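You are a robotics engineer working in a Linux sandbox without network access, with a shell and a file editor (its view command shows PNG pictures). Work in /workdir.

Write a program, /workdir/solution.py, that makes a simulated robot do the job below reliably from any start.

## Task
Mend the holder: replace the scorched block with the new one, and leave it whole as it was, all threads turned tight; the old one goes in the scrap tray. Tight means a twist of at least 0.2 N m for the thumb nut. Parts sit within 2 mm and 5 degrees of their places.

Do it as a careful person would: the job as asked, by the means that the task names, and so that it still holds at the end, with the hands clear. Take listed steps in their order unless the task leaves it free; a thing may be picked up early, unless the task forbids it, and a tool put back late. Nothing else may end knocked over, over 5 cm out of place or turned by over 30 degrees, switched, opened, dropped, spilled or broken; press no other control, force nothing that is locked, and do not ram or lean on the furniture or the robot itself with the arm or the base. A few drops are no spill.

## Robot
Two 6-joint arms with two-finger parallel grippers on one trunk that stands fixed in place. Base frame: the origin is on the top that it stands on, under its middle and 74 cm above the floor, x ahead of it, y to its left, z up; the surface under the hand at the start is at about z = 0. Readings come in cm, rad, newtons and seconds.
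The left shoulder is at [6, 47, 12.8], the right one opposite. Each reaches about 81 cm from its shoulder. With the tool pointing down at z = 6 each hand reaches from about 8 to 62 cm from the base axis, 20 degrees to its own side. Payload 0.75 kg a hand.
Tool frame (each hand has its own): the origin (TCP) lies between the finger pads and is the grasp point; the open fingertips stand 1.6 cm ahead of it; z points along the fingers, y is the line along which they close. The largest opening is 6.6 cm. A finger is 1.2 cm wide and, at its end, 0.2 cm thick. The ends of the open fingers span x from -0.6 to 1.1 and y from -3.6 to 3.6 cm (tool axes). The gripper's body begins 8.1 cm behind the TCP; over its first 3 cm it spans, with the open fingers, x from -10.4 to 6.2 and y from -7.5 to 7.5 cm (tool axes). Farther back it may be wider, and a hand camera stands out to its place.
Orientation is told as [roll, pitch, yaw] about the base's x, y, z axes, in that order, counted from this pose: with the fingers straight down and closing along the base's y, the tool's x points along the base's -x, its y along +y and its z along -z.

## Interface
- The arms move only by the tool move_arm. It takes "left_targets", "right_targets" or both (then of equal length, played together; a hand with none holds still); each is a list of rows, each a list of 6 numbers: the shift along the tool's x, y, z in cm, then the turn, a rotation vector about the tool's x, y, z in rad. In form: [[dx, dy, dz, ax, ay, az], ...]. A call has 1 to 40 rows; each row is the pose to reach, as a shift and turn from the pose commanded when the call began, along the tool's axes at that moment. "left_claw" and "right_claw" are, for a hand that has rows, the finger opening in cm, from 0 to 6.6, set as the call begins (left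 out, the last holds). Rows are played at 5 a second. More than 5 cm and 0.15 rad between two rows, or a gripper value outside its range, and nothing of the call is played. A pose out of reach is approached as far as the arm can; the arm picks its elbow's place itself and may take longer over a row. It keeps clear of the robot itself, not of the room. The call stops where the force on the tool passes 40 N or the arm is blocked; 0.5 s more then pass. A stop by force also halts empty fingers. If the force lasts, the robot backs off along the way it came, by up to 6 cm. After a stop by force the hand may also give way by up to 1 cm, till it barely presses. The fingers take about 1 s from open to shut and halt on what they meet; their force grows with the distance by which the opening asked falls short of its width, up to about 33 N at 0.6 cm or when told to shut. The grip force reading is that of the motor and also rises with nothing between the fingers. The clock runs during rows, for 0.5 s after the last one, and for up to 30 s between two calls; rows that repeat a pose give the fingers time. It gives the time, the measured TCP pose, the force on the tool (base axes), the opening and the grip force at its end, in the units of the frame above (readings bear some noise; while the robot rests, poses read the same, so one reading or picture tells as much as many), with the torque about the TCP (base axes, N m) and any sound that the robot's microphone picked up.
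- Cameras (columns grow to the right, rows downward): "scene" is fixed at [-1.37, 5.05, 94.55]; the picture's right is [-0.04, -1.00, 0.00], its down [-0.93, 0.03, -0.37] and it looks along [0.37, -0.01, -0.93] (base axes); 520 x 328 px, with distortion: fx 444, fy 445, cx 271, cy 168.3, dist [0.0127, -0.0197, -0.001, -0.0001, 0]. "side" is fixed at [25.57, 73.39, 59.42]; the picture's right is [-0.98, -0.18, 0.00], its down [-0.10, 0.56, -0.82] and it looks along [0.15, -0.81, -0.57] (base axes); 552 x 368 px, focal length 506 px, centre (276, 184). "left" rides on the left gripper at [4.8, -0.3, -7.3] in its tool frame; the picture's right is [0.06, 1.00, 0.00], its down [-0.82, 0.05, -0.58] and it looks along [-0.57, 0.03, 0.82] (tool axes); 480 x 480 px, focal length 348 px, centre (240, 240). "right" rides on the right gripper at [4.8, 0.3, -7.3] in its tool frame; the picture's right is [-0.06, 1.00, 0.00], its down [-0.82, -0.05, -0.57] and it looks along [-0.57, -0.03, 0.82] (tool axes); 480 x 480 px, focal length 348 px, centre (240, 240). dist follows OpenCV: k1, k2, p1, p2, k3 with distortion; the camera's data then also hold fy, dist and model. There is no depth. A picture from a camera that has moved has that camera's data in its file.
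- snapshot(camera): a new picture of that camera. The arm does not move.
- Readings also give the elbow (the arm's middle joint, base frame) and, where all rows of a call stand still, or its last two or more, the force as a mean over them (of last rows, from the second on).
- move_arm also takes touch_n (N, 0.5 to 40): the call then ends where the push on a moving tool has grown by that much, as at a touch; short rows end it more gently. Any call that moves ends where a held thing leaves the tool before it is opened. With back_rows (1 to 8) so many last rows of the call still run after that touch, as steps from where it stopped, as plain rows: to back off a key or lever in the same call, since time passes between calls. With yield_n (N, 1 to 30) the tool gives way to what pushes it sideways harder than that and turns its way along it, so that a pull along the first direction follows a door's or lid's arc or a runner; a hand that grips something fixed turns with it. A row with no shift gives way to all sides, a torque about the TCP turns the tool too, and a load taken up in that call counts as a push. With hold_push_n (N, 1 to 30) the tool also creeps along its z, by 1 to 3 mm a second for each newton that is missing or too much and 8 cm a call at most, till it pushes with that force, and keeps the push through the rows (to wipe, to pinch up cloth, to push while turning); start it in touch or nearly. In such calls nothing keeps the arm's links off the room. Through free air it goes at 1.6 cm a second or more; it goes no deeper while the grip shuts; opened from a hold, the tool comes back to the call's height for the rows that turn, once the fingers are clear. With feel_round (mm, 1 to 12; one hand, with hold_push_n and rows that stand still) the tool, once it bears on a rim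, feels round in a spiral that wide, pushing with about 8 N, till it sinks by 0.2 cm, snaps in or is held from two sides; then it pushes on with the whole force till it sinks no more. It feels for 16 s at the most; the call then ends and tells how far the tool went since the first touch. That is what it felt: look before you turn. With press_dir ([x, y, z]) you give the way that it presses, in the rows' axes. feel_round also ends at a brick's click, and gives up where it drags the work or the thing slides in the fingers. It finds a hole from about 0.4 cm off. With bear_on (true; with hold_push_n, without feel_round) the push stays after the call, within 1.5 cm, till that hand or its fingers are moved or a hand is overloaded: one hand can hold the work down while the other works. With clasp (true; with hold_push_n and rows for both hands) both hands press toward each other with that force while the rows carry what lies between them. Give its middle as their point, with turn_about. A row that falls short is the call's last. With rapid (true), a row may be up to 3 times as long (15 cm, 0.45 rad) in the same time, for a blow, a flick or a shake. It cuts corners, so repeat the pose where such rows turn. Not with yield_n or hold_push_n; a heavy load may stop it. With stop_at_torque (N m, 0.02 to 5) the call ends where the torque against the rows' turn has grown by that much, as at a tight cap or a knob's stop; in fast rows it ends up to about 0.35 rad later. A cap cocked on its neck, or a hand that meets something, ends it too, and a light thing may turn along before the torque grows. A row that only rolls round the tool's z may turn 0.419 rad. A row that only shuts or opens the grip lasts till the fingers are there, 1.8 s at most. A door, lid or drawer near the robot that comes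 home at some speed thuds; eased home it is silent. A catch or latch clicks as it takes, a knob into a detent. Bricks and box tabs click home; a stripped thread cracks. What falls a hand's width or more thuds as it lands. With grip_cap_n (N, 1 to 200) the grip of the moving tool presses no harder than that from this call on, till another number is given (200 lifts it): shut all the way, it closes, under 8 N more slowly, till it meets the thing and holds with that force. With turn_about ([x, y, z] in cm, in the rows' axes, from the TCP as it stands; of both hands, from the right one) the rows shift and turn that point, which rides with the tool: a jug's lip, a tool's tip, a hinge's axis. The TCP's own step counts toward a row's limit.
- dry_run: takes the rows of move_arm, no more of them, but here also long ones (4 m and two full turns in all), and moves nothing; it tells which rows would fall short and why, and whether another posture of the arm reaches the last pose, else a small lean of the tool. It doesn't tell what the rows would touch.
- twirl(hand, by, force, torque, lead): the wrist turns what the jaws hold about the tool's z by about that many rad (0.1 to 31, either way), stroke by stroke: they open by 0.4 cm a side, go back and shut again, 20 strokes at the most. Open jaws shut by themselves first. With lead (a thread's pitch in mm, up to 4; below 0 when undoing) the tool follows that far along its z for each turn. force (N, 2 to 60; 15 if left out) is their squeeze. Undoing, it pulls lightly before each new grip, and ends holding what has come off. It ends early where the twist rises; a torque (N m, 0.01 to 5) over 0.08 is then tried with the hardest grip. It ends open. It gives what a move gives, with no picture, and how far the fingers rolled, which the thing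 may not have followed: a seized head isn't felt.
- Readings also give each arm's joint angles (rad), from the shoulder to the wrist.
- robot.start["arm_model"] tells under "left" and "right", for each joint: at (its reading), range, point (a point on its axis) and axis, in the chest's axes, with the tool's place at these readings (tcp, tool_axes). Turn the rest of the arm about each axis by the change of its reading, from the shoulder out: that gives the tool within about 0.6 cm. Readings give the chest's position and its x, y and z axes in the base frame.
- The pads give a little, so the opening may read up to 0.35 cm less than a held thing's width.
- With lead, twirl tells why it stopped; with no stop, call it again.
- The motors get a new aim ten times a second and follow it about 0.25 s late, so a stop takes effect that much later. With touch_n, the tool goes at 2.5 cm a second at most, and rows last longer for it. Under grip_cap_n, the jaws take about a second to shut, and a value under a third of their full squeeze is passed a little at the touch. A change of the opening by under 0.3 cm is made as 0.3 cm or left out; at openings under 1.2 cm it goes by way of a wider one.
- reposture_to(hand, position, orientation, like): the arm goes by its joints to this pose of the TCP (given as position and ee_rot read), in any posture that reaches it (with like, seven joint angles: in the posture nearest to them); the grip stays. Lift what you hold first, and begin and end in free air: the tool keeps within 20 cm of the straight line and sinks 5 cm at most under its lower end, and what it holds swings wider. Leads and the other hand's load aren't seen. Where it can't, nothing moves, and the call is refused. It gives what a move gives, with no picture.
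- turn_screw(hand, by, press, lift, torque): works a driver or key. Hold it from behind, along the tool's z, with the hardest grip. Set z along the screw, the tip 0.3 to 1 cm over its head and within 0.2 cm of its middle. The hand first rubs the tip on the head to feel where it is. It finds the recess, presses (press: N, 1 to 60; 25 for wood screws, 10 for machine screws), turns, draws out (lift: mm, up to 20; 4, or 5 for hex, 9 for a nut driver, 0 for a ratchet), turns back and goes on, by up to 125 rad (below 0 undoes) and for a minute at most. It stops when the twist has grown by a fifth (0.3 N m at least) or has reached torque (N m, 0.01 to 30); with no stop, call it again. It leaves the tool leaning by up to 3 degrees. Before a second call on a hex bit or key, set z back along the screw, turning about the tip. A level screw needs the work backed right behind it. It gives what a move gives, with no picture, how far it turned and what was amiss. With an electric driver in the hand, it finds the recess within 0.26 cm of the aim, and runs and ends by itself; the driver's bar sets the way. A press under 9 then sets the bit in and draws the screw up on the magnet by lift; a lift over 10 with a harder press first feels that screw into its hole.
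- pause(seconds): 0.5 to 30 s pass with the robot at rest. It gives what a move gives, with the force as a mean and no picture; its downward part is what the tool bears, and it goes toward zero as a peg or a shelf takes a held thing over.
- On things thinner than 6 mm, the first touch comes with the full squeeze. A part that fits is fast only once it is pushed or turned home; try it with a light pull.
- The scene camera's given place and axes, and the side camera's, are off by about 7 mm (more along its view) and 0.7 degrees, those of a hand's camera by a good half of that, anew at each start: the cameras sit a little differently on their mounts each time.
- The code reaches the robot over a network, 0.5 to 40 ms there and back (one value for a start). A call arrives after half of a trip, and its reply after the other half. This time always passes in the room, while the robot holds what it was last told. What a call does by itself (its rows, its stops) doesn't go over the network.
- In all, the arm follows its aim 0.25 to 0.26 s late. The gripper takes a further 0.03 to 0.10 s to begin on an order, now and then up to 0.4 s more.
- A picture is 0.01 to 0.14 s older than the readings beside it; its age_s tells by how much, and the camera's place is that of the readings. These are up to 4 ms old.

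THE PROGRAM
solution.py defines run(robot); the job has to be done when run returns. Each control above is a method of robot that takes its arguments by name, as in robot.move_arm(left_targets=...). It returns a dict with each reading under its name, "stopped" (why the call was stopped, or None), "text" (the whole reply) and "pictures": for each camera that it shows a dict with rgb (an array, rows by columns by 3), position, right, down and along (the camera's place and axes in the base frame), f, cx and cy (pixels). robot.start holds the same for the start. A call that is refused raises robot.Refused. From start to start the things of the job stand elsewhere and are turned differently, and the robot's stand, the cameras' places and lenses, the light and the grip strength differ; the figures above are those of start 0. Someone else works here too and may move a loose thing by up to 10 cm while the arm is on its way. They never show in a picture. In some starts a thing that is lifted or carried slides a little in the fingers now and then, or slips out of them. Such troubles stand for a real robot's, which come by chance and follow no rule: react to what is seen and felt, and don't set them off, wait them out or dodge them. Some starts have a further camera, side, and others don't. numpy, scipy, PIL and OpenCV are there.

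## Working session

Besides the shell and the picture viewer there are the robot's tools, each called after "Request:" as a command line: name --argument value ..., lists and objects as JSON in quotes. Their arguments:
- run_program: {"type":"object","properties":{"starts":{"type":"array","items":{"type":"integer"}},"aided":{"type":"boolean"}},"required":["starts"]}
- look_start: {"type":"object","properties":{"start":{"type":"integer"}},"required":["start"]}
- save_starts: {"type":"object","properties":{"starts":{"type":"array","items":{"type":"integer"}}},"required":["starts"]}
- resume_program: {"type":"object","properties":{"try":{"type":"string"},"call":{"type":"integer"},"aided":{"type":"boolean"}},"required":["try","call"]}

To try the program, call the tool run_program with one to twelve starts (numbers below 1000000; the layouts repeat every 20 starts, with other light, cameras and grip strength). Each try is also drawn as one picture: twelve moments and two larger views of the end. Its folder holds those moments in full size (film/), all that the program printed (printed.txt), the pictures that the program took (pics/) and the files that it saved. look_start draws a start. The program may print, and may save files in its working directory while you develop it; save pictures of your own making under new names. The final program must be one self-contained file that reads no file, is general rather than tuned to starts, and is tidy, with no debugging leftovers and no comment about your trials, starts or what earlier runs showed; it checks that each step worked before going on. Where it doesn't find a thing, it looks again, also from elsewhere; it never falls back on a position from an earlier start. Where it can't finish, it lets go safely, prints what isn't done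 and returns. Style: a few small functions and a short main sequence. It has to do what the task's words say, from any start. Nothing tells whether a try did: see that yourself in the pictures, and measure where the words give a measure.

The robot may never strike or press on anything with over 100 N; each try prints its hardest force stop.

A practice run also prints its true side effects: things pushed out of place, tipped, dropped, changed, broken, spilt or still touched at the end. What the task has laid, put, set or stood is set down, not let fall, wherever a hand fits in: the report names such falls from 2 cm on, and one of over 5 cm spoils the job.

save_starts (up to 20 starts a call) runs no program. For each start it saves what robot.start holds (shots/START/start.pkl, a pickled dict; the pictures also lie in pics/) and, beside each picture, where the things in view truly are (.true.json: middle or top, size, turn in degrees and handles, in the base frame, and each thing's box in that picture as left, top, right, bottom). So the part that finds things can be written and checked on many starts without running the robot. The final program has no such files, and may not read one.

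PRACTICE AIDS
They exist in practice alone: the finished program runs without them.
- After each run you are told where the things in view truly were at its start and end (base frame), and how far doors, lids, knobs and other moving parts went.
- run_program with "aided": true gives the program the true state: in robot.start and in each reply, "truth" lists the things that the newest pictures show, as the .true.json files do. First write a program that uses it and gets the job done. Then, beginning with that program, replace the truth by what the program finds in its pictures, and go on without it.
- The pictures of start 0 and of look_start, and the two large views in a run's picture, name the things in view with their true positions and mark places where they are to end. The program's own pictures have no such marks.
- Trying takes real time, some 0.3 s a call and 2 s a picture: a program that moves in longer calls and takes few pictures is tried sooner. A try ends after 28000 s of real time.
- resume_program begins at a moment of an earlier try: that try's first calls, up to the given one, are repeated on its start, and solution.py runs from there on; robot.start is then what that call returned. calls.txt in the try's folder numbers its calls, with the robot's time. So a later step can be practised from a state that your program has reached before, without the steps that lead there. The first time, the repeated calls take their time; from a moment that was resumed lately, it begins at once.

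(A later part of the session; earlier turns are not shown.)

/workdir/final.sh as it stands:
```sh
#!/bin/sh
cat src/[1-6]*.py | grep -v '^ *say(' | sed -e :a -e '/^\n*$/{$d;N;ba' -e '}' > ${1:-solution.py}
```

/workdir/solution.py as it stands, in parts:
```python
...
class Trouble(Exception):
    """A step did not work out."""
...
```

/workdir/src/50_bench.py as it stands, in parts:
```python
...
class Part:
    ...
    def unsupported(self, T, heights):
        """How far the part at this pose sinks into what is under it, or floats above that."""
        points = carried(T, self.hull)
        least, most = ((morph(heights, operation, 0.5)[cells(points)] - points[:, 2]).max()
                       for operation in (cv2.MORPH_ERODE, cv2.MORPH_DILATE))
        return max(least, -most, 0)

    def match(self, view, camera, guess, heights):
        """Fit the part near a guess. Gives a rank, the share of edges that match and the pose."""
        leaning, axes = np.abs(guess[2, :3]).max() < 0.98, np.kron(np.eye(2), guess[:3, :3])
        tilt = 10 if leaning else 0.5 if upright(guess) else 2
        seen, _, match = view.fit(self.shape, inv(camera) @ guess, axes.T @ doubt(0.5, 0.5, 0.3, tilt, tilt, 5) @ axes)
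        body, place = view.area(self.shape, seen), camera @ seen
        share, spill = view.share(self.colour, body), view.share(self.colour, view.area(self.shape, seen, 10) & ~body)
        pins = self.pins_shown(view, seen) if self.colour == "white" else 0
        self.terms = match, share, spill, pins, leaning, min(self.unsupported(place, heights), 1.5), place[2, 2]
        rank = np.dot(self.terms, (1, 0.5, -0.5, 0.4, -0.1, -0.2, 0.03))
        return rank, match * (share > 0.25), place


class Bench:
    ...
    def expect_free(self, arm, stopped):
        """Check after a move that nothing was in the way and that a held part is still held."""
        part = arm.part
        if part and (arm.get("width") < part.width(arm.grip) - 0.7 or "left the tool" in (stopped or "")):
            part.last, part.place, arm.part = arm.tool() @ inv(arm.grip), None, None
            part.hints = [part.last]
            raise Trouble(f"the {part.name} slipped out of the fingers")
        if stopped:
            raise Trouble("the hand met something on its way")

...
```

```bash
cd /workdir && cat src/60_steps.py; cat dev/foot.py dev/drop2.py
```

```text
# ---------------------------------------------------------------- handling a part

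def straddle(bench, part, *choices, leaning=False):
    """Put open fingers round a part, with an arm that also reaches a goal in the first list of choices that allows it.

    Gives the arm and the goal, or None if no arm does.
    """
    arm = None
    for _ in range(5):
        chosen = next(filter(None, (bench.choose(part, goals, leaning) for goals in choices or [()])), None)
        if chosen is None:
            return None
        if chosen[0] is arm and norm(gap(part.place @ chosen[1], arm.tool())[3:]) < 0.8:
            close_in(bench, arm, part, chosen[1])
            return arm, chosen[2]
        arm = chosen[0]
        bench.travel(arm, backed(part.place @ chosen[1], 5), claw=6.6)
        refine(bench, arm, part)
    raise Trouble(f"the pictures disagree on how the {part.name} lies")


def close_in(bench, arm, part, grip):
    """Bring the open fingers to a grip, with a last look on the way."""
    bench.expect_free(arm, arm.go(backed(part.place @ grip, 2.5), claw=min(part.width(grip) + 1.2, 6.6)))
    refine(bench, arm, part)
    target = part.place @ grip
    if norm(gap(target, arm.tool())[3:]) > 0.5:
        raise Trouble(f"the {part.name} has turned")
    bench.expect_free(arm, arm.settle(backed(target, 2), (0.15, 0.15, 0.3)))
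    if arm.settle(target, (0.06 if part.shape is NUT else 0.12, 0.12, 0.1)):
        arm.glide(arm.tool(), free=False)
        bench.expect_free(arm, norm(gap(target, arm.tool())[:3]) > 0.35)


def scout(bench, part):
    """Look at a lying part from well above, with the hand that is best placed for it."""
    options = []
    for arm in bench.arms:
        lift = bench.headroom(arm)
        for yaw, ahead, lean in itertools.product(np.arange(-3, 4) * 0.6, (-1.5, 1.5), (0, 0.55, -0.55, 0.55j, -0.55j)):
            T = pose((*part.place[:2, 3], 1), (lean.real, lean.imag, 0)) @ spin(yaw) @ pose((ahead, 0, 8)) @ DOWN
            T, turned = raised(T, lift([raised(T, -3)])), abs(yaw - 1.2 * np.sin(2 * bench.setbacks))
            if arm.reaches(T, 0):
                cost = T[2, 3] + turned + ahead + 16 * abs(lean) + 0.2 * apart(T, pose(arm.pivots[1]))
                options.append((cost, arm, T))
    if not options:
        part.refute()
        raise Trouble(f"the {part.name} is out of reach")
    _, arm, T = min(options, key=lambda option: option[0])
    bench.travel(arm, T, claw=6.6)
    refine(bench, arm, part, anew=True)


def refine(bench, arm, part, anew=False):
    """Correct a part's place from the hand camera."""
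    if part.seated:
        part.place = raised(bench.sight_holder(arm) @ part.seat, part.rise)
    elif not (bench.sight(arm, part, anew) or not anew and bench.sight(arm, part, True)):
        part.refute()
        raise Trouble(f"the {part.name} is not where it was")


def grasp(arm, part):
    """Shut the fingers and check that the part is between them; gives the grip."""
    arm.jaws(0)
    grip = inv(part.place) @ arm.tool()
    if abs(arm.get("width") - part.width(grip)) > 0.4:
        if not part.seated:
            part.refute()
        raise Trouble(f"the fingers missed the {part.name}")
    return grip


def lift(bench, arm, part, grip, height=None):
    """Draw a grasped part straight up, by default until it is free."""
    height = height or 1.2 + part.depth * part.seated
    arm.part, arm.grip, start = part, grip, arm.tool()
    part.seated, part.place, part.hints, part.refuted = False, None, [], []
    for dz in np.linspace(0, height, int(height / 1.2) + 2)[1:]:
        bench.expect_free(arm, arm.glide(raised(start, dz), pace=0.5, free=False, touch_n=25))
    if (arm.tool() - start)[2, 3] < 0.3 * height and arm.get("wrist_force")[2] < -8:
        part.seated = apart(start @ inv(grip), bench.holder @ part.seat) < 0.6
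        release(arm, start @ inv(grip))
        raise Trouble(f"the {part.name} is stuck")
    bench.look(arm)


def stand_up(bench, part):
    """Put a toppled part back on its foot. The hand leans one way to take it and the other way to set it down,
    which gives most of a quarter turn; where there is no room for that, the part is first laid elsewhere."""
    for _ in range(4):
        if upright(part.place):
            return
        spots = bench.turning_spots(part)
        choices = [part.laid(spots, tilt) for tilt in np.radians([0, 15, 30, 90, 105])]
        chosen = straddle(bench, part, *filter(None, choices), leaning=True)
        if chosen is None:
            part.refute()
            raise Trouble(f"there is no room to take the toppled {part.name}")
        lift(bench, chosen[0], part, grasp(chosen[0], part))
        set_down(bench, *chosen)
        scout(bench, part)
    raise Trouble(f"the {part.name} does not stay upright")


def pick(bench, part, goals=()):
    """Pick a part up with an arm that reaches one of the goals; if need be, it is first moved to a better place."""
    for _ in range(3):
        if not part.seated:
            scout(bench, part)
            stand_up(bench, part)
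        chosen = straddle(bench, part, goals)
        if chosen:
            lift(bench, chosen[0], part, grasp(chosen[0], part))
            return chosen
        arm, _ = straddle(bench, part) or straddle(bench, part, leaning=True) or (None, None)
        if arm is None:
            break
        lift(bench, arm, part, grasp(arm, part))
        users = [user for user in bench.arms if any(user.reaches(goal @ grip) for goal in goals for grip in part.grips)]
        park(bench, arm, users[:1])
    raise Trouble(f"the {part.name} is out of reach")


def release(arm, place):
    """Stop pressing, let go of the held part, which stays at this place, and draw back."""
    part, arm.part = arm.part, None
    part.place = place
    arm.glide(arm.tool(), free=False)
    arm.jaws(part.width(arm.grip) + 1.2)
    arm.glide(raised(arm.tool(), 3))


def set_down(bench, arm, place, level=0.0):
    """Lower the held part until it stands, and let go."""
    part = arm.part
    bench.travel(arm, raised(place, 1.5) @ arm.grip)
    bench.look(arm)
    bench.expect_free(arm, arm.settle(raised(place, 0.6) @ arm.grip, (0.2, 0.2, 0.3)))
    arm.glide(raised(place, -1.2) @ arm.grip, pace=0.25, free=False, touch_n=4)
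    bench.expect_free(arm, None)
    if (arm.tool() @ inv(arm.grip))[2, 3] > place[2, 3] + 0.8:
        bench.taboo.append(place)
        raise Trouble(f"something lies where the {part.name} was to go")
    part.level = level
    release(arm, part.resting(arm.tool() @ inv(arm.grip), level))


def park(bench, arm, users=()):
    set_down(bench, arm, bench.free_spot(arm, users))


def aside(attempt):
    """Offsets of the aim that spiral outward from try to try."""
    return pose(0.1 * attempt ** 0.5 * np.array([np.cos(2.4 * attempt), np.sin(2.4 * attempt), 0]))


def press(bench, arm, target):
    """Lower the held part toward a tool pose, stirring it under a push where it sticks; gives the height left."""
    left = (arm.tool() - target)[2, 3]
    for _ in range(7):
        before = left
        arm.glide(raised(target, max(left - 0.8, -0.3)), pace=0.3, free=False)
        if (arm.tool() - target)[2, 3] > max(before - 0.45, 0.15):
            arm.bear(target, 9)
            arm.stir()
        bench.expect_free(arm, None)
        left = (arm.tool() - target)[2, 3]
        say('press', round(left, 2), mmdeg(gap(target, arm.tool())), arm.get('wrist_force'))
        if left < 0.15 or before - left < 0.15:
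            break
    return left


def insert(bench, arm, turn):
    """Lower the held part into its seat, turned so, and let go."""
    part = arm.part
    bench.travel(arm, raised(bench.holder @ part.seat @ turn, part.depth + 1.3) @ arm.grip)
    for attempt in range(6):
        seat = bench.sight_holder(arm) @ part.seat @ turn
        target = aside(attempt) @ seat @ arm.grip
        bench.expect_free(arm, arm.settle(raised(target, part.depth + 0.4), (0.06, 0.06, 0.2)))
        if press(bench, arm, target) < 0.45:
            part.seated = True
            return release(arm, seat)
        arm.glide(raised(target, part.depth + 0.8), pace=0.5, free=False)
    raise Trouble(f"the {part.name} does not go onto its seat")


# ---------------------------------------------------------------- turning a nut

STROKE, TIGHT, WRIST_FRICTION = 5.2, 0.2, 0.05
LEAD = PITCH * STROKE / 2 / np.pi


def turn(arm, nut, angle, **options):
    """One stroke with a new grip; positive angles screw on. Tells whether the nut resisted."""
    arm.jaws(3.6)
    arm.roll(-angle / 2 - arm.wrist())
    target = nut.place @ nut.grips[0]
    arm.settle(target @ spin(heading(inv(target) @ arm.tool())), (0.08, 0.12, 0.12), tries=4)
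    grasp(arm, nut)
    stopped = arm.roll(angle, PITCH * angle / 2 / np.pi, **options)
    if stopped and "torque" not in stopped:
        raise Trouble("the fingers lost a thumb nut while turning it")
    step = np.clip(nut.rise - PITCH * angle / 2 / np.pi, 0, nut.depth) - nut.rise
    nut.place, nut.rise = raised(nut.place, step), nut.rise + step
    say('turn', angle, round(nut.rise, 2), arm.get('wrist_torque')[2], arm.get('grip_force'), truth_near(arm, nut))
    return bool(stopped) or arm.get("wrist_torque")[2] > 0.15


def held_fast(arm):
    """Pull lightly at the grasped nut; a nut that is on its thread does not follow."""
    start = arm.tool()
    arm.glide(raised(start, 0.7), pace=0.35, free=False)
    fast = (arm.tool() - start)[2, 3] + 0.03 * arm.get("wrist_force")[2] < 0.15
    say('pull', round((arm.tool() - start)[2, 3], 2), arm.get('wrist_force'))
    if fast:
        arm.glide(start, free=False)
    return fast


def start_thread(bench, nut):
    """Bring a lying nut onto its stud and turn it until the thread holds it."""
    arm, _ = pick(bench, nut, [bench.holder @ nut.seat @ turn for turn in nut.turns])
    above = raised(bench.holder @ nut.seat, nut.depth + 2)
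    bench.travel(arm, above @ spin(heading(arm.tool() @ inv(arm.grip))) @ arm.grip)
    for attempt in range(5):
        bench.expect_free(arm, arm.roll(-STROKE / 2 - arm.wrist()))
        seat, held = bench.sight_holder(arm) @ nut.seat, inv(arm.grip)
        say('grip', held[:3, 3], np.degrees(held[:2, 2]))
        if norm(held[:2, 2]) > 0.12 or norm(held[:3, 3] - (0, 0, 2.1)) > 0.55:
            raise Trouble("a thumb nut sits askew in the fingers")
        target = aside(attempt) @ seat @ spin(heading(inv(seat) @ arm.tool() @ DOWN)) @ DOWN @ pose(-held[:3, 3])
        bench.expect_free(arm, arm.settle(raised(target, nut.depth + 0.35), (0.05, 0.05, 0.2)))
        arm.glide(raised(target, nut.depth - 0.25), pace=0.25, free=False)
        arm.bear(target, 9)
        say('down', mmdeg(gap(target, arm.tool())), arm.get('wrist_force'), truth_near(arm, nut))
        bench.expect_free(arm, arm.roll(STROKE, LEAD))
        if held_fast(arm):
            arm.part, nut.seated, nut.rise = None, True, nut.depth - LEAD
            nut.place = raised(seat, nut.rise)
            return arm
        arm.glide(raised(arm.tool(), 0.4), free=False)
    raise Trouble("a thumb nut does not catch its thread")


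# ---------------------------------------------------------------- steps of the job

def locate(bench):
    bench.holder = bench.find_holder()
    for part in (*bench.nuts, bench.nest, bench.old):
        part.place, part.seated = bench.holder @ part.seat, True


def calibrate(bench, arm):
    """Fit the fingers, then the holder from several sides, leaning the tool where it is far."""
    bench.survey()
    arm.forget()
    fingers, good, axis = 0, 0, np.cross(bench.holder[:3, 3] - arm.pivots[1], (0, 0, 1))
    views = [(-2, 2, 11, 0, 0), (0, 9, 9, -1.5, 0), (3, 3, 9, -2.8, 0), (-1, 0, 6.5, 0, 0), (0, 3, 10, 0, 0.45)]
    for x, y, z, yaw, tilt in views:
        view = pose((x, y * arm.outward, z), (0, 0, yaw * arm.outward)) @ pitch(tilt) @ DOWN
        leaned = [nudged(raised(bench.holder, 3), np.r_[0, 0, 0, axis / norm(axis) * lean]) @ view
                  for lean in np.arange(0, 0.7, 0.1)]
        target = next((T for T in leaned if arm.reaches(T, 3)), None)
        if target is not None:
            bench.travel(arm, target, claw=6.6)
            fingers += fingers < 2 and arm.learn_mount()
            good += arm.learn_from(bench.holder_shape(), bench.holder)
    if good < 3 or not fingers:
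        raise Trouble(f"the {arm.side} hand camera does not find the holder")


def reach_nut(bench, nut):
    chosen = straddle(bench, nut)
    if chosen is None:
        raise Trouble("a thumb nut is out of reach")
    return chosen[0]


def unscrew(bench, nut):
    bench.survey(nut)
    if nut.seated:
        arm = reach_nut(bench, nut)
        for _ in range(12):
            turn(arm, nut, -STROKE)
            if nut.rise > nut.depth - 2.5 * LEAD and not held_fast(arm):
                lift(bench, arm, nut, nut.grips[0], 0.7)
                return park(bench, arm)
        raise Trouble("a thumb nut does not come off")
    clear_away(bench, nut)


def clear_away(bench, part):
    """Move a part that is on the holder to the table."""
    bench.survey(part)
    if part.seated or part.level > 1:
        park(bench, pick(bench, part)[0])


def in_tray(bench):
    return (np.abs((inv(bench.tray.place) @ bench.old.place)[:2, 3]) < TRAY.size[:2] / 2 - 1).all()


def scrap(bench):
    """Put the scorched block into the tray."""
    block, tray = bench.old, bench.tray
    bench.survey(block, tray)
    if not in_tray(bench):
        arm, goal = pick(bench, block, [raised(tray.place @ turn, TRAY_FLOOR) for turn in spins(4)])
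        bench.travel(arm, raised(goal, 5) @ arm.grip)
        inside = inv(tray.place) @ goal
        refine(bench, arm, tray, anew=True)
        set_down(bench, arm, levelled(tray.place @ inside, TRAY_FLOOR), TRAY_FLOOR)
        bench.survey(block, tray)
    if not in_tray(bench):
        raise Trouble("the scorched block is not in the tray")


def fit(bench, part):
    """Put the new block or the nest onto its seat."""
    bench.survey(part)
    arm, goal = pick(bench, part, [bench.holder @ part.seat @ turn for turn in part.turns])
    insert(bench, arm, inv(bench.holder @ part.seat) @ goal)
    if not bench.sits(arm, part):
        raise Trouble(f"the {part.name} does not sit in its place")


def tighten(arm, nut):
    """Short strokes at the hardest grip; long ones would let the fingers walk off the stopped nut."""
    twists = []
    while len(twists) < 2 or len(twists) < 5 and max(twists) < 1.7 * TIGHT:
        if not turn(arm, nut, 0.45) and twists and max(twists) < TIGHT:
            break
        twists.append(arm.get("wrist_torque")[2])
    return max(twists) > TIGHT + WRIST_FRICTION


def screw_on(bench, nut):
    bench.survey(nut)
    arm = reach_nut(bench, nut) if nut.seated else start_thread(bench, nut)
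    tight = any(turn(arm, nut, STROKE, stop_at_torque=0.12) and tighten(arm, nut) for _ in range(12))
    arm.jaws(3.6)
    arm.glide(raised(arm.tool(), 3))
    if not (tight and bench.sits(arm, nut)):
        raise Trouble("a thumb nut is not down tight")


def inspect(bench):
    bench.find_holder()
    scrap(bench)


def let_go(bench):
    """Set down what the hands hold, open them and take them out of the way."""
    for arm in bench.arms:
        for _ in range(3):
            try:
                if arm.part:
                    park(bench, arm)
            except Trouble as trouble:
                print("While setting down:", trouble)
        if arm.part:
            arm.glide(raised(arm.tool(), -arm.tool()[2, 3]), pace=0.5, free=False, touch_n=4)
            release(arm, arm.tool() @ inv(arm.grip))
        elif arm.tool()[2, 3] < 10:
            arm.glide(arm.tool(), free=False)
            arm.jaws(max(arm.get("width") + 1, 3.6))
            arm.glide(raised(arm.tool(), 3))


def withdraw(bench):
    let_go(bench)
    for arm in bench.arms:
        bench.rest(arm)


def attempt(bench, step, *things):
    """Do a step, starting it afresh after trouble; tells whether it worked."""
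    for count in range(10):
        bench.setbacks = count
        try:
            if count:
                let_go(bench)
            step(bench, *things)
            return True
        except Exception as trouble:
            print("Trouble:", trouble)
    return False


def run(robot):
    bench = Bench(robot)
    steps = [("find the holder", locate),
             ("calibrate the arms", calibrate, *bench.arms),
             ("take off the thumb nuts", unscrew, *bench.nuts),
             ("take off the nest", clear_away, bench.nest),
             ("scrap the scorched block", scrap),
             ("fit the new block", fit, bench.new),
             ("fit the nest", fit, bench.nest),
             ("screw the thumb nuts on tight", screw_on, *bench.nuts),
             ("check the result", inspect)]
    while steps:
        _, step, *things = steps[0]
        if not all([attempt(bench, step, thing) for thing in things] or [attempt(bench, step)]):
            break
        steps.pop(0)
    attempt(bench, withdraw)
    print("Not done: " + "; ".join(step[0] for step in steps) if steps else "The holder is mended.")

# ======== development only
import pickle, sys, time, traceback, functools
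np.set_printoptions(precision=2, suppress=True, linewidth=170)
class Log:
    def __init__(s, robot):
        s.r=robot; s.start=robot.start; s.Refused=robot.Refused; s.log=[('start',{},robot.start)]; s.notes=[]; s.text=[]
    def __getattr__(s,name):
        f=getattr(s.r,name)
        def g(**k):
            o=f(**k); s.log.append((name,k,o))
            if o.get('stopped'): say('STOP',o['stopped'].split(';')[0].replace('stopped in ','').replace('the force on the tool changed by as much as was asked','touch'))
            snd=[l for l in o.get('text','').split('\n') if 'sound' in l.lower() or 'heard' in l.lower()]
            if snd: say('SOUND',snd[0][:100])
            return o
        return g
    def save(s):
        for n,k,o in s.log:
            for p in o.get('pictures',{}).values():
                if 'rgb' in p: p['png']=cv2.imencode('.png',p.pop('rgb'))[1]
        pickle.dump(s.log,open('log.pkl','wb')); pickle.dump(s.notes,open('notes.pkl','wb')); open('trace.txt','w').write('\n'.join(s.text)+'\n')
LOG=None
def say(*a): LOG.text.append(' '.join(map(str,('[%d]'%(len(LOG.log)-1),)+a)))
def mmdeg(v): return np.r_[v[:3]*10,np.degrees(v[3:])].round(1)
def true_things(name):
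    for n,k,o in LOG.log[::-1]:
        if 'truth' in o and o.get('pictures'):
            return [(t['centre'],t['yaw'],t['tilt']) for t in o['truth'] if t['name']==name and 'centre' in t]
    return []
def truth_near(arm,part):
    if 'truth' not in LOG.start: return ''
    arm.picture(); T=arm.tool()
    return [x for x in true_things('thumb nut') if np.hypot(x[0][0]-T[0,3],x[0][1]-T[1,3])<4]
QUIET=[]
_find=View.find
def _find2(s,shape,guess,*a):
    out=_find(s,shape,guess,*a); say(' find',type(shape).__name__,round(out[2],2),mmdeg(twist(inv(guess)@out[0]))); return out
View.find=_find2
_look=Bench.look
def _look2(s,arm):
    QUIET.append(1)
    try: return _look(s,arm)
    finally: QUIET.pop()
Bench.look=_look2
_pm=Part.match; RANKS=[]
def _pm2(s,view,camera,T,heights):
    QUIET.append(1); level=0
    try: out=_pm(s,view,camera,T,heights)
    finally: QUIET.pop()
    RANKS.append(out+(camera,level)); return out
Part.match=_pm2
_sight0=Bench.sight
def _sight1(s,arm,part,anew):
    RANKS.clear(); t=time.process_time(); before=part.place; ok=_sight0(s,arm,part,anew); RANKS.sort(key=lambda f:-f[0]); b=RANKS[0] if not ok else min(RANKS,key=lambda f:np.abs(f[2]-part.place)[:3,2:].sum())
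    tilt=lambda f: round(np.degrees(np.arccos(np.clip(f[2][2,2],-1,1)))); other=[f for f in RANKS if abs(tilt(f)-tilt(b))>15][:1]
    say(' sight',part.name,*['%.2f %.2f tilt %d |'%(f[0],f[1],tilt(f)) for f in [b]+other],carried(b[2],part.shape.middle),'cpu %.0f'%(time.process_time()-t))
    LOG.notes.append(('sight',len(LOG.log)-1,View(list(LOG.log[-1][2]['pictures'].values())[0]).outline(part.shape,inv(b[3])@b[2])[1],b[0],b[3],before,part.name)); return ok
Bench.sight=_sight1
_fit=View.fit
def _fit2(s,shape,guess,d,*a,**k):
    out=_fit(s,shape,guess,d,*a,**k)
    name={id(NUT):'nut',id(NEST):'nest',id(BLOCK):'block',id(TRAY):'tray'}.get(id(shape),type(shape).__name__)
    LOG.notes.append(('fit',len(LOG.log)-1,s.outline(shape,out[0])[1],out[2],out[0],guess,name))
    if not a and 'start' not in k and not QUIET: say(' fit',name,round(out[2],2),mmdeg(twist(inv(guess)@out[0])))
    return out
View.fit=_fit2
def _traced(f):
    @functools.wraps(f)
    def g(*a,**k):
        say('>',f.__name__,*[getattr(x,'name',None) or getattr(x,'side',None) for x in a if isinstance(x,(Part,Arm))])
        try: return f(*a,**k)
        except Trouble as t:
            if not getattr(t,'told',0): say('TROUBLE',t); print('[%d]'%(len(LOG.log)-1),end=' '); t.told=1
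            raise
        except Exception as t:
            if not getattr(t,'told',0): say('ERROR',traceback.format_exc()); print('ERROR',end=' '); t.told=1
            raise
    return g
for _n in 'calibrate straddle pick set_down insert unscrew screw_on scrap fit clear_away inspect let_go start_thread stand_up scout'.split():
    if _n in globals(): globals()[_n]=_traced(globals()[_n])
Bench.survey=_traced(Bench.survey)
_run=run
def run(robot):
    global LOG
    LOG=Log(robot)
    try: _run(LOG)
    except Trouble: pass
    except Exception: say(traceback.format_exc()); print(traceback.format_exc()[-400:])
    finally: LOG.save()

# ======== development only: open the fingers at random while a part is carried
RNG=None; DROPS=[]
_play=Arm.play
def _play2(s,rows,claw=None,**o):
    global RNG
    RNG=RNG or np.random.default_rng(int(abs(LOG.start['left_position'][0]*100+LOG.start['right_position'][1]*1e4+LOG.start['pictures']['scene']['position'][0]*1e5)))
    rows=np.array(rows,float)
    if s.part and claw is None and norm(rows[-1,:3])>0.5 and DROPS.count(s.part)<2 and (s.tool()@inv(s.grip))[2,3]>0.8:
        near=apart(s.tool(),BENCH[0].holder)<10
        hit=np.flatnonzero(RNG.random(len(rows))<(0.035 if near else 0.008))
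        if len(hit):
            DROPS.append(s.part); _play(s,rows[:hit[0]+1],**o); s.jaws(s.get('width')+1.2); say('DROP',s.part.name,(inv(BENCH[0].holder)@s.tool()@inv(s.grip))[:3,3])
            part=s.part; part.last,part.place,s.part=s.tool()@inv(s.grip),None,None; part.hints=[part.last]
            raise Trouble('dropped '+part.name)
    return _play(s,rows,claw,**o)
Arm.play=_play2
BENCH=[]; _init=Bench.__init__
def _init2(s,r): _init(s,r); BENCH.append(s)
Bench.__init__=_init2
_sight=Bench.sight
def _sight2(s,arm,part,anew):
    ok=_sight(s,arm,part,anew)
    if ok and (not upright(part.place) or part.level>0.45) or not ok:
        T=[t for t in LOG.log[-1][2].get('truth',[]) if 'centre' in t and np.hypot(*(np.array(t['centre'][:2])-part.place[:2,3]))<4]
        say('  true',[(t['centre'],t['tilt']) for t in T])
    return ok
Bench.sight=_sight2
```

```bash
cd /workdir && cp -r src src_v6 && cat dev/ed.py && python3 - <<'E'
p='src/50_bench.py'; s=open(p).read()
old='''        self.terms = match, share, spill, pins, leaning, min(self.unsupported(place, heights), 1.5), place[2, 2]
        rank = np.dot(self.terms, (1, 0.5, -0.5, 0.4, -0.1, -0.2, 0.03))
        return rank, match * (share > 0.25), place
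'''
new='''        evidence = match + 0.5 * (share - spill) + 0.4 * pins
        oddness = 0.1 * leaning + 0.2 * min(self.unsupported(place, heights), 1.5) - 0.03 * place[2, 2]
        return evidence - oddness, match * (share > 0.25), place
'''
assert old in s; open(p,'w').write(s.replace(old,new))
p='src/50_bench.py'; s=open(p).read()
old='raise Trouble("the hand met something on its way")'
assert old in s; open(p,'w').write(s.replace(old,'raise Trouble("the hand did not get where it was sent")'))
E
./final.sh && python3 -c "import solution" && wc -l solution.py && python3 -m pyflakes solution.py; awk 'length>120' solution.py
```

```text
def sub(path,a,b,cnt=1):
    path='/workdir/'+path; s=open(path).read(); assert a in s,(path,a); open(path,'w').write(s.replace(a,b,cnt))
def between(path,a,b,new):
    path='/workdir/'+path; s=open(path).read(); i=s.index(a); j=s.index(b,i+1) if b else len(s); open(path,'w').write(s[:i]+new+s[j:])
H,SH,V,M,A,B,ST=['src/'+n for n in '10_head.py 20_shapes.py 30_vision.py 35_map.py 40_arm.py 50_bench.py 60_steps.py'.split()]
1507 solution.py
python3.13: No module named pyflakes
```

Request:
run_program --starts '[95]'

```text
start 95: the program ran to its end; ended at 733 s after 456 calls; force stops 0; side effects: none; picture: runs/029_start95/film.png
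truly, at the start (base frame, cm): block middle [32.8, 9.7, 1.7], turned -67.0 degrees; connector nest middle [24.5, 10.0, 4.2], turned -90.0 degrees; thumb nut middle [24.5, 16.4, 4.6], turned -90.0 degrees; thumb nut middle [24.5, 3.6, 4.6], turned -90.0 degrees; scorched block middle [24.5, 10.0, 3.1], turned -90.0 degrees; scrap tray top [21.7, -12.0, 0.4], turned -57.0 degrees; test holder leaflet middle [52.9, 17.8, 13.3], turned -89.0 degrees; scrap tray middle [21.7, -12.0, 1.4], turned -57.0 degrees
truly, at the end (base frame, cm): block middle [24.5, 10.0, 3.1], turned -90.0 degrees; connector nest middle [24.5, 10.0, 4.2], turned -90.0 degrees; thumb nut middle [24.5, 16.4, 4.6], turned 41.0 degrees; thumb nut middle [24.5, 3.6, 4.6], turned 40.0 degrees; scorched block middle [22.2, -11.2, 2.1], turned -147.0 degrees; scrap tray top [21.7, -12.0, 0.4], turned -57.0 degrees; parts bin middle [32.0, -47.0, 5.0], turned -92.0 degrees; parts bin middle [32.0, 66.0, 5.0], turned -88.0 degrees; harness clip middle [58.9, -44.6, 1.2], turned -20.0 degrees; scrap tray middle [21.7, -12.0, 1.4], turned -57.0 degrees; test holder leaflet middle [52.9, 17.8, 13.3], turned -89.0 degrees; parts bin middle [61.0, -47.0, 5.0], turned -88.0 degrees; harness clip middle [61.1, -49.8, 1.2], turned 10.0 degrees
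The holder is mended.
```

```bash
cd /workdir && cp solution.py final_v6.py && cat src/[1-6]*.py dev/foot.py dev/drop2.py > solution.py && python3 -c "import solution"
```

```text
(no output)
```

Request:
run_program --starts '[4,8,9,11,15,16]' --aided true

```text
start 4: the program ran to its end; ended at 846 s after 587 calls; force stops 0; side effects: none; picture: runs/030_start4/film.png
truly, at the start (base frame, cm): block middle [40.7, 40.9, 1.7], turned 11.0 degrees; connector nest middle [29.5, 15.0, 4.2], turned -90.0 degrees; thumb nut middle [29.5, 21.4, 4.6], turned -90.0 degrees; thumb nut middle [29.5, 8.6, 4.6], turned -90.0 degrees; scorched block middle [29.5, 15.0, 3.1], turned -90.0 degrees; scrap tray top [34.7, -7.8, 0.4], turned -96.0 degrees; scrap tray middle [34.7, -7.8, 1.4], turned -96.0 degrees; test holder leaflet middle [59.8, 19.1, 13.3], turned -107.0 degrees
truly, at the end (base frame, cm): block middle [29.5, 15.0, 3.1], turned -90.0 degrees; connector nest middle [29.5, 14.9, 4.2], turned -90.0 degrees; thumb nut middle [29.5, 21.4, 4.6], turned 68.0 degrees; thumb nut middle [29.5, 8.6, 4.6], turned -8.0 degrees; scorched block middle [34.9, -7.7, 2.1], turned -95.0 degrees; scrap tray top [34.7, -7.8, 0.4], turned -96.0 degrees; parts bin middle [37.0, -42.0, 5.0], turned -92.0 degrees; parts bin middle [37.0, 71.0, 5.0], turned -88.0 degrees
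[175] Trouble: dropped thumb nut
[195] Trouble: dropped thumb nut
The holder is mended.

start 8: the program ran to its end; ended at 753 s after 517 calls; force stops 0; side effects: none; picture: runs/030_start8/film.png
truly, at the start (base frame, cm): block middle [41.9, 16.9, 1.7], turned 93.0 degrees; connector nest middle [29.5, 10.0, 4.2], turned -90.0 degrees; thumb nut middle [29.5, 16.4, 4.6], turned -90.0 degrees; thumb nut middle [29.5, 3.6, 4.6], turned -90.0 degrees; scorched block middle [29.5, 10.0, 3.1], turned -90.0 degrees; scrap tray top [36.6, -11.1, 0.4], turned -85.0 degrees; scrap tray middle [36.6, -11.1, 1.4], turned -85.0 degrees; test holder leaflet middle [56.8, 17.0, 13.3], turned -88.0 degrees
truly, at the end (base frame, cm): block middle [29.5, 10.0, 3.1], turned 90.0 degrees; connector nest middle [29.5, 10.0, 4.2], turned -90.0 degrees; thumb nut middle [29.5, 16.4, 4.6], turned 36.0 degrees; thumb nut middle [29.5, 3.6, 4.6], turned 41.0 degrees; scorched block middle [37.2, -10.8, 1.7], turned -85.0 degrees; scrap tray top [36.6, -11.1, 0.4], turned -85.0 degrees; parts bin middle [37.0, -47.0, 5.0], turned -92.0 degrees; parts bin middle [37.0, 66.0, 5.0], turned -88.0 degrees; scrap tray middle [36.6, -11.1, 1.4], turned -85.0 degrees
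[238] Trouble: dropped scorched block
The holder is mended.

start 9: the program ran to its end; ended at 999 s after 628 calls; force stops 0; side effects: none; picture: runs/030_start9/film.png
truly, at the start (base frame, cm): block middle [24.0, 18.3, 1.7], turned 81.0 degrees; connector nest middle [29.5, 10.0, 4.2], turned -90.0 degrees; thumb nut middle [29.5, 16.4, 4.6], turned -90.0 degrees; thumb nut middle [29.5, 3.6, 4.6], turned -90.0 degrees; scorched block middle [29.5, 10.0, 3.1], turned -90.0 degrees; scrap tray top [24.4, -16.3, 0.4], turned -123.0 degrees; scrap tray middle [24.4, -16.3, 1.4], turned -123.0 degrees; test holder leaflet middle [59.3, 15.1, 13.3], turned -78.0 degrees; parts bin middle [37.0, -47.0, 5.0], turned -92.0 degrees
truly, at the end (base frame, cm): block middle [29.5, 10.0, 3.1], turned 90.0 degrees; connector nest middle [29.5, 10.0, 4.2], turned -90.0 degrees; thumb nut middle [29.5, 16.4, 4.6], turned -97.0 degrees; thumb nut middle [29.5, 3.6, 4.6], turned 39.0 degrees; scorched block middle [24.7, -16.2, 2.1], turned -123.0 degrees; scrap tray top [24.4, -16.3, 0.4], turned -123.0 degrees; parts bin middle [37.0, -47.0, 5.0], turned -92.0 degrees; parts bin middle [37.0, 66.0, 5.0], turned -88.0 degrees; scrap tray middle [24.4, -16.3, 1.4], turned -123.0 degrees; harness clip middle [63.9, -44.6, 1.2], turned -20.0 degrees
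[185] Trouble: dropped thumb nut
[202] Trouble: dropped nest
[449] Trouble: the hand did not get where it was sent
[472] Trouble: dropped thumb nut
The holder is mended.

start 11: the program ran to its end; ended at 998 s after 635 calls; force stops 0; side effects: none; picture: runs/030_start11/film.png
truly, at the start (base frame, cm): block middle [48.5, 21.0, 1.7], turned 173.0 degrees; connector nest middle [29.5, 0.0, 4.2], turned -90.0 degrees; thumb nut middle [29.5, 6.4, 4.6], turned -90.0 degrees; thumb nut middle [29.5, -6.4, 4.6], turned -90.0 degrees; scorched block middle [29.5, 0.0, 3.1], turned -90.0 degrees; scrap tray top [23.6, -22.8, 0.4], turned -125.0 degrees; test holder leaflet middle [55.5, -9.0, 13.3], turned -84.0 degrees; scrap tray middle [23.6, -22.8, 1.4], turned -125.0 degrees
truly, at the end (base frame, cm): block middle [29.5, 0.0, 3.1], turned 90.0 degrees; connector nest middle [29.6, 0.0, 4.2], turned -90.0 degrees; thumb nut middle [29.5, 6.4, 4.6], turned 56.0 degrees; thumb nut middle [28.9, -16.3, 0.8], turned 148.0 degrees; scorched block middle [23.6, -22.6, 2.1], turned -124.0 degrees; scrap tray top [23.5, -22.8, 0.4], turned -125.0 degrees; parts bin middle [37.0, 56.0, 5.0], turned -88.0 degrees; parts bin middle [37.0, -57.0, 5.0], turned -92.0 degrees; scrap tray middle [23.5, -22.8, 1.4], turned -125.0 degrees; harness clip middle [63.9, -54.6, 1.2], turned -20.0 degrees
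[99] Trouble: dropped thumb nut
[167] Trouble: dropped thumb nut
[196] Trouble: dropped thumb nut
[345] Trouble: there is no room to take the toppled thumb nut
[353] Trouble: the thumb nut is not where it was
[361] Trouble: there is no room to take the toppled thumb nut
[384] Trouble: the thumb nut is not where it was
[407] Trouble: the thumb nut is not in sight
[418] Trouble: there is no room to take the toppled thumb nut
[427] Trouble: there is no room to take the toppled thumb nut
[452] Trouble: the thumb nut is not where it was
[474] Trouble: the thumb nut is not where it was
[494] Trouble: the thumb nut is not in sight
Not done: screw the thumb nuts on tight; check the result

start 15: the program ran to its end; ended at 834 s after 518 calls; force stops 0; side effects: none; picture: runs/030_start15/film.png
truly, at the start (base frame, cm): block middle [32.8, 9.7, 1.7], turned -67.0 degrees; connector nest middle [24.5, 10.0, 4.2], turned -90.0 degrees; thumb nut middle [24.5, 16.4, 4.6], turned -90.0 degrees; thumb nut middle [24.5, 3.6, 4.6], turned -90.0 degrees; scorched block middle [24.5, 10.0, 3.1], turned -90.0 degrees; scrap tray top [21.7, -12.0, 0.4], turned -57.0 degrees; scrap tray middle [21.7, -12.0, 1.4], turned -57.0 degrees; test holder leaflet middle [52.9, 17.8, 13.3], turned -89.0 degrees
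truly, at the end (base frame, cm): block middle [24.5, 10.0, 3.1], turned -90.0 degrees; connector nest middle [37.5, 15.8, 1.8], turned -103.0 degrees; thumb nut middle [15.2, 15.6, 0.8], turned -170.0 degrees; thumb nut middle [35.2, -1.9, 0.8], turned -167.0 degrees; scorched block middle [21.0, -12.1, 2.1], turned -57.0 degrees; scrap tray top [21.7, -12.0, 0.4], turned -57.0 degrees; parts bin middle [32.0, -47.0, 5.0], turned -92.0 degrees; parts bin middle [32.0, 66.0, 5.0], turned -88.0 degrees; harness clip middle [58.9, -44.6, 1.2], turned -20.0 degrees; parts bin middle [61.0, -47.0, 5.0], turned -88.0 degrees; harness clip middle [61.1, -49.8, 1.2], turned 10.0 degrees; scrap tray middle [21.7, -12.0, 1.4], turned -57.0 degrees; test holder leaflet middle [52.9, 17.8, 13.3], turned -89.0 degrees; harness clip middle [67.0, -46.8, 1.2], turned -82.0 degrees
[107] Trouble: dropped thumb nut
[198] Trouble: dropped nest
[251] Trouble: dropped scorched block
[259] Trouble: the scorched block is not where it was
[380] Trouble: dropped nest
[386] Trouble: there is no room to take the toppled nest
[394] Trouble: the nest is not where it was
[398] Trouble: there is no room to take the toppled nest
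[422] Trouble: there is no room to take the toppled nest
[446] Trouble: there is no room to take the toppled nest
[461] Trouble: the nest is not where it was
[482] Trouble: there is no room to take the toppled nest
[498] Trouble: the nest is not where it was
[518] Trouble: the nest is not in sight
Not done: fit the nest; screw the thumb nuts on tight; check the result

start 16: the program ran to its end; ended at 908 s after 526 calls; force stops 0; side effects: none; picture: runs/030_start16/film.png
truly, at the start (base frame, cm): block middle [21.7, 13.7, 1.7], turned -128.0 degrees; connector nest middle [29.5, 0.0, 4.2], turned -90.0 degrees; thumb nut middle [29.5, 6.4, 4.6], turned -90.0 degrees; thumb nut middle [29.5, -6.4, 4.6], turned -90.0 degrees; scorched block middle [29.5, 0.0, 3.1], turned -90.0 degrees; scrap tray top [28.1, -24.5, 0.4], turned -117.0 degrees; scrap tray middle [28.1, -24.5, 1.4], turned -117.0 degrees; test holder leaflet middle [54.4, 4.2, 13.3], turned -93.0 degrees
truly, at the end (base frame, cm): block middle [29.5, 0.0, 3.1], turned -90.0 degrees; connector nest middle [40.8, -1.1, 1.8], turned -110.0 degrees; thumb nut middle [19.9, 5.6, 0.8], turned 143.0 degrees; thumb nut middle [20.1, -6.5, 0.8], turned -173.0 degrees; scorched block middle [28.2, -24.4, 2.1], turned -117.0 degrees; scrap tray top [28.1, -24.5, 0.4], turned -117.0 degrees; parts bin middle [37.0, -57.0, 5.0], turned -92.0 degrees; parts bin middle [37.0, 56.0, 5.0], turned -88.0 degrees; scrap tray middle [28.1, -24.5, 1.4], turned -117.0 degrees
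[223] Trouble: dropped nest
[251] Trouble: the nest slipped out of the fingers
[306] Trouble: dropped new block
[332] Trouble: dropped new block
[392] Trouble: dropped nest
[397] Trouble: the nest is not where it was
[411] Trouble: there is no room to take the toppled nest
[426] Trouble: there is no room to take the toppled nest
[447] Trouble: the nest is not in sight
[460] Trouble: there is no room to take the toppled nest
[475] Trouble: there is no room to take the toppled nest
[496] Trouble: the nest is not in sight
[509] Trouble: there is no room to take the toppled nest
[524] Trouble: there is no room to take the toppled nest
Not done: fit the nest; screw the thumb nuts on tight; check the result
```

```bash
cd /workdir && cat dev/t.sh dev/pics.py; dev/t.sh 030_start15 375 425; echo; dev/t.sh 030_start16 388 430; echo; dev/t.sh 030_start11 335 390
```

```text
#!/bin/sh
awk -v a=$2 -v b=$3 '{n=substr($1,2)+0} n>=a&&n<=b' /workdir/runs/$1/trace.txt | cut -c1-130
import sys; sys.path.insert(0,'/workdir/dev')
from fits import *
ims=[];lab=[]
for arg in sys.argv[1:]:   # RUN:START/lo-hi or /call,call : pictures with the sight fit
    run,calls=arg.split('/'); log=load(run); N=notes(run)
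    cs=range(int(calls.split('-')[0]),int(calls.split('-')[1])+1) if '-' in calls else map(int,calls.split(','))
    for c in cs:
        P=log[c][2].get('pictures',{})
        if log[c][0]!='snapshot' or 'scene' in P: continue
        rgb=list(P.values())[0]['rgb'].copy(); F=[n for n in N if n[1]==c]
        if F:
            n=max(F,key=lambda n:(n[0]=="sight",n[3])); m=np.median(n[2],0); x,y=np.clip(np.int32(m)-100,0,280)
            rgb=cv2.resize(rgb[y:y+200,x:x+200],None,fx=1.6,fy=1.6,interpolation=cv2.INTER_CUBIC)
            for p in (n[2]+0.5-(x,y))*1.6: cv2.circle(rgb,tuple(np.int32(p).tolist()),1,(255,0,255),-1)
        else: rgb=cv2.resize(rgb,(320,320),interpolation=cv2.INTER_AREA)
        ims.append(rgb); lab.append('%s %d'%(run.split(':')[1],c))
sheet(ims,'/workdir/view/a.png',min(5,len(ims)),lab)
[377] held 0.76 [-0.08  0.01  3.3 ] [ 0.2 -0.1]
[377] > insert left
[380] DROP nest [3.44 4.71 6.8 ]
[380] TROUBLE dropped nest
[380] > let_go
[380] > fit nest
[380] > survey nest
[383] > pick nest
[383] > scout nest
[386]  sight nest 1.44 1.00 tilt 180 | 0.77 0.52 tilt 11 | [34.55 13.51  1.13] cpu 5
[386]   true [([37.5, 15.8, 1.8], 180)]
[386] > stand_up nest
[386] > straddle nest
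[386] TROUBLE there is no room to take the toppled nest
[386] > let_go
[389] > fit nest
[389] > survey nest
[392] > pick nest
[392] > scout nest
[394]  sight nest 0.38 0.32 tilt 92 | 0.34 0.00 tilt 138 | [30.32 13.91  2.39] cpu 14
[394]   true [([24.5, 10.0, 3.1], 0)]
[394] TROUBLE the nest is not where it was
[394] > let_go
[394] > fit nest
[394] > survey nest
[396] > pick nest
[396] > scout nest
[398]  sight nest 1.23 0.81 tilt 180 | 0.87 0.58 tilt 31 | [34.55 13.55  1.06] cpu 5
[398]   true [([37.5, 15.8, 1.8], 180)]
[398] > stand_up nest
[398] > straddle nest
[398] TROUBLE there is no room to take the toppled nest
[398] > let_go
[401] > fit nest
[401] > survey nest
[418] > pick nest
[418] > scout nest
[422]  sight nest 1.25 0.87 tilt 180 | 1.13 0.92 tilt 163 | [34.09 11.46  1.13] cpu 4
[422]   true []
[422] > stand_up nest
[422] > straddle nest
[422] TROUBLE there is no room to take the toppled nest
[422] > let_go
[425] > fit nest
[425] > survey nest

[388] held 0.8 [-0.05  0.01  3.34] [ 0.1 -0.2]
[388] > insert right
[392] DROP nest [0.2  0.13 8.09]
[392] TROUBLE dropped nest
[392] > let_go
[392] > fit nest
[392] > survey nest
[395] > pick nest
[395] > scout nest
[397]  sight nest 0.29 0.00 tilt 156 | 0.24 0.00 tilt 0 | [35.76  0.13  4.3 ] cpu 18
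[397]   true [([29.5, 0.0, 3.1], 0)]
[397] TROUBLE the nest is not where it was
[397] > let_go
[397] > fit nest
[397] > survey nest
[407] > pick nest
[407] > scout nest
[411]  sight nest 1.11 0.97 tilt 179 | 0.81 0.82 tilt 141 | [41.84 -0.73  1.03] cpu 9
[411]   true [([40.8, -1.1, 1.8], 180)]
[411] > stand_up nest
[411] > straddle nest
[411] TROUBLE there is no room to take the toppled nest
[411] > let_go
[411] > fit nest
[411] > survey nest
[422] > pick nest
[422] > scout nest
[426]  sight nest 1.07 0.94 tilt 179 | 0.77 0.79 tilt 140 | [41.76 -0.72  1.05] cpu 9
[426]   true [([40.8, -1.1, 1.8], 180)]
[426] > stand_up nest
[426] > straddle nest
[426] TROUBLE there is no room to take the toppled nest
[426] > let_go
[426] > fit nest
[426] > survey nest

[336]  fit Shape 0.81 [-0.  -0.8  0.  -0.1  0.3  0. ]
[337]  fit Shape 0.83 [ 0.2 -0.1 -0.2 -0.1 -0.2 -0. ]
[337] > screw_on thumb nut
[337] > survey thumb nut
[340] > start_thread thumb nut
[340] > pick thumb nut
[340] > scout thumb nut
[342]  sight thumb nut 1.09 0.76 tilt 179 | 0.93 0.67 tilt 23 | [ 27.59 -17.76   0.64] cpu 8
[342]   true [([28.9, -16.3, 0.8], 180)]
[342] > stand_up thumb nut
[342] > straddle thumb nut
[345]  sight thumb nut 1.19 0.80 tilt 179 | 1.05 0.69 tilt 0 | [ 27.44 -17.87   0.56] cpu 1
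[345]   true [([28.9, -16.3, 0.8], 180)]
[345] TROUBLE there is no room to take the toppled thumb nut
[345] > let_go
[348] > screw_on thumb nut
[348] > survey thumb nut
[351] > start_thread thumb nut
[351] > pick thumb nut
[351] > scout thumb nut
[353]  sight thumb nut 0.61 0.00 tilt 69 | 0.54 0.00 tilt 111 | [ 27.35 -10.05   5.24] cpu 10
[353]   true []
[353] TROUBLE the thumb nut is not where it was
[353] > let_go
[356] > screw_on thumb nut
[356] > survey thumb nut
[358] > start_thread thumb nut
[358] > pick thumb nut
[358] > scout thumb nut
[361]  sight thumb nut 1.19 0.84 tilt 180 | 1.09 0.74 tilt 0 | [ 27.65 -17.78   0.44] cpu 8
[361]   true [([28.9, -16.3, 0.8], 180)]
[361] > stand_up thumb nut
[361] > straddle thumb nut
[361] TROUBLE there is no room to take the toppled thumb nut
[361] > let_go
[364] > screw_on thumb nut
[364] > survey thumb nut
[382] > start_thread thumb nut
[382] > pick thumb nut
[382] > scout thumb nut
[384]  sight thumb nut 0.51 0.00 tilt 57 | 0.40 0.00 tilt 0 | [ 27.91 -19.92   1.99] cpu 8
[384]   true [([23.6, -22.6, 2.1], 0), ([23.5, -22.8, 1.4], 0)]
[384] TROUBLE the thumb nut is not where it was
[384] > let_go
[387] > screw_on thumb nut
[387] > survey thumb nut
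```

```bash
cd /workdir && cat dev/slips.py | head -30; grep -h "slipped" runs/0*/printed.txt | sed 's/.*Trouble: //' | sort | uniq -c; sed -n 1,40p dev/fits.py; sed -n '380,386p' runs/030_start15/calls.txt | cut -c1-150
```

```text
import glob,pickle,re,numpy as np
np.set_printoptions(precision=1,suppress=True,linewidth=200)
for d in sorted(glob.glob('/workdir/runs/0[12]*_start*')):
    try: T=open(d+'/trace.txt').read().split('\n')
    except: continue
    hits=[i for i,l in enumerate(T) if 'slipped' in l]
    if not hits: continue
    log=pickle.load(open(d+'/log.pkl','rb'))
    for i in hits:
        c=int(T[i][1:T[i].index(']')]); step=[l for l in T[:i] if '] > ' in l][-1].split('> ')[1]
        n,k,o=log[c]; s='left' if 'left_targets' in k else 'right'; r=np.array(k.get(s+'_targets',[[0]*6]))
        nxt=[l for l in T[i:] if ' sight' in l][:1]
        print(d[14:],c,T[i].split('TROUBLE the ')[-1][:9],step[:9],'z',log[c-1][2].get(s+'_position',[0,0,0])[2],o[s+'_position'][2],len(r),r[-1][:3],'|',nxt[0].split('sight')[1][:52] if nxt else '')
      1 While setting down: the thumb nut slipped out of the fingers
      1 [170] While setting down: the thumb nut slipped out of the fingers
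      1 [253] While setting down: the new block slipped out of the fingers
      5 the nest slipped out of the fingers
      2 the new block slipped out of the fingers
      2 the scorched block slipped out of the fingers
     24 the thumb nut slipped out of the fingers
import sys,glob; sys.path.insert(0,'/workdir/dev')
from sheet import *
def notes(run):
    a,_,b=run.partition(':'); return pickle.load(open(glob.glob(f'/workdir/runs/{int(a):03d}_start'+(b or '*'))[0]+'/notes.pkl','rb'))
def overlay(rgb,px,size=300,pad=15):
    px=px[(px>-30).all(1)&(px<510).all(1)]
    lo,hi=(px.min(0)-pad,px.max(0)+pad) if len(px) else (np.zeros(2),np.full(2,480)); k=size/max(hi-lo)
    im=cv2.warpAffine(rgb,np.array([[k,0,-lo[0]*k],[0,k,-lo[1]*k]]),(size,size),flags=cv2.INTER_CUBIC if k>1 else cv2.INTER_AREA)
    for q in np.int32(np.round((px-lo)*k)): im[max(q[1],0):max(q[1]+2,0),max(q[0],0):max(q[0]+2,0)]=(255,0,0) if rgb[...,0].mean()<1.3*rgb[...,1].mean() else (0,255,0)
    return im
if __name__=='__main__':
    ims=[];lab=[]
    for arg in sys.argv[1:]:   # RUN:START/call,call[/name]
        run,calls,*name=arg.split('/'); log=load(run); N=notes(run)
        for c in map(int,calls.split(',')):
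            rgb=list(log[c][2]['pictures'].values())[0]['rgb']; F=[n for n in N if n[0]=='fit' and n[1]==c and (not name or n[6]==name[0])]
            if not F or name==['raw']: ims.append(cv2.resize(rgb,(300,300),interpolation=cv2.INTER_AREA)); lab.append(c)
            for n in F[-2:]: ims.append(overlay(rgb,n[2])); lab.append('%d %.2f'%(c,n[3]))
    sheet(ims,'/workdir/view/a.png',min(4,len(ims)),lab)
380 594.9 s move_arm
381 596.0 s move_arm
382 599.2 s move_arm
383 599.2 s snapshot
384 602.0 s move_arm
385 605.3 s move_arm
386 605.3 s snapshot
```

```bash
cd /workdir && python3 dev/pics.py 30:15/386,398 30:16/411 30:11/342,345 && echo ok
```

```text
ok
```

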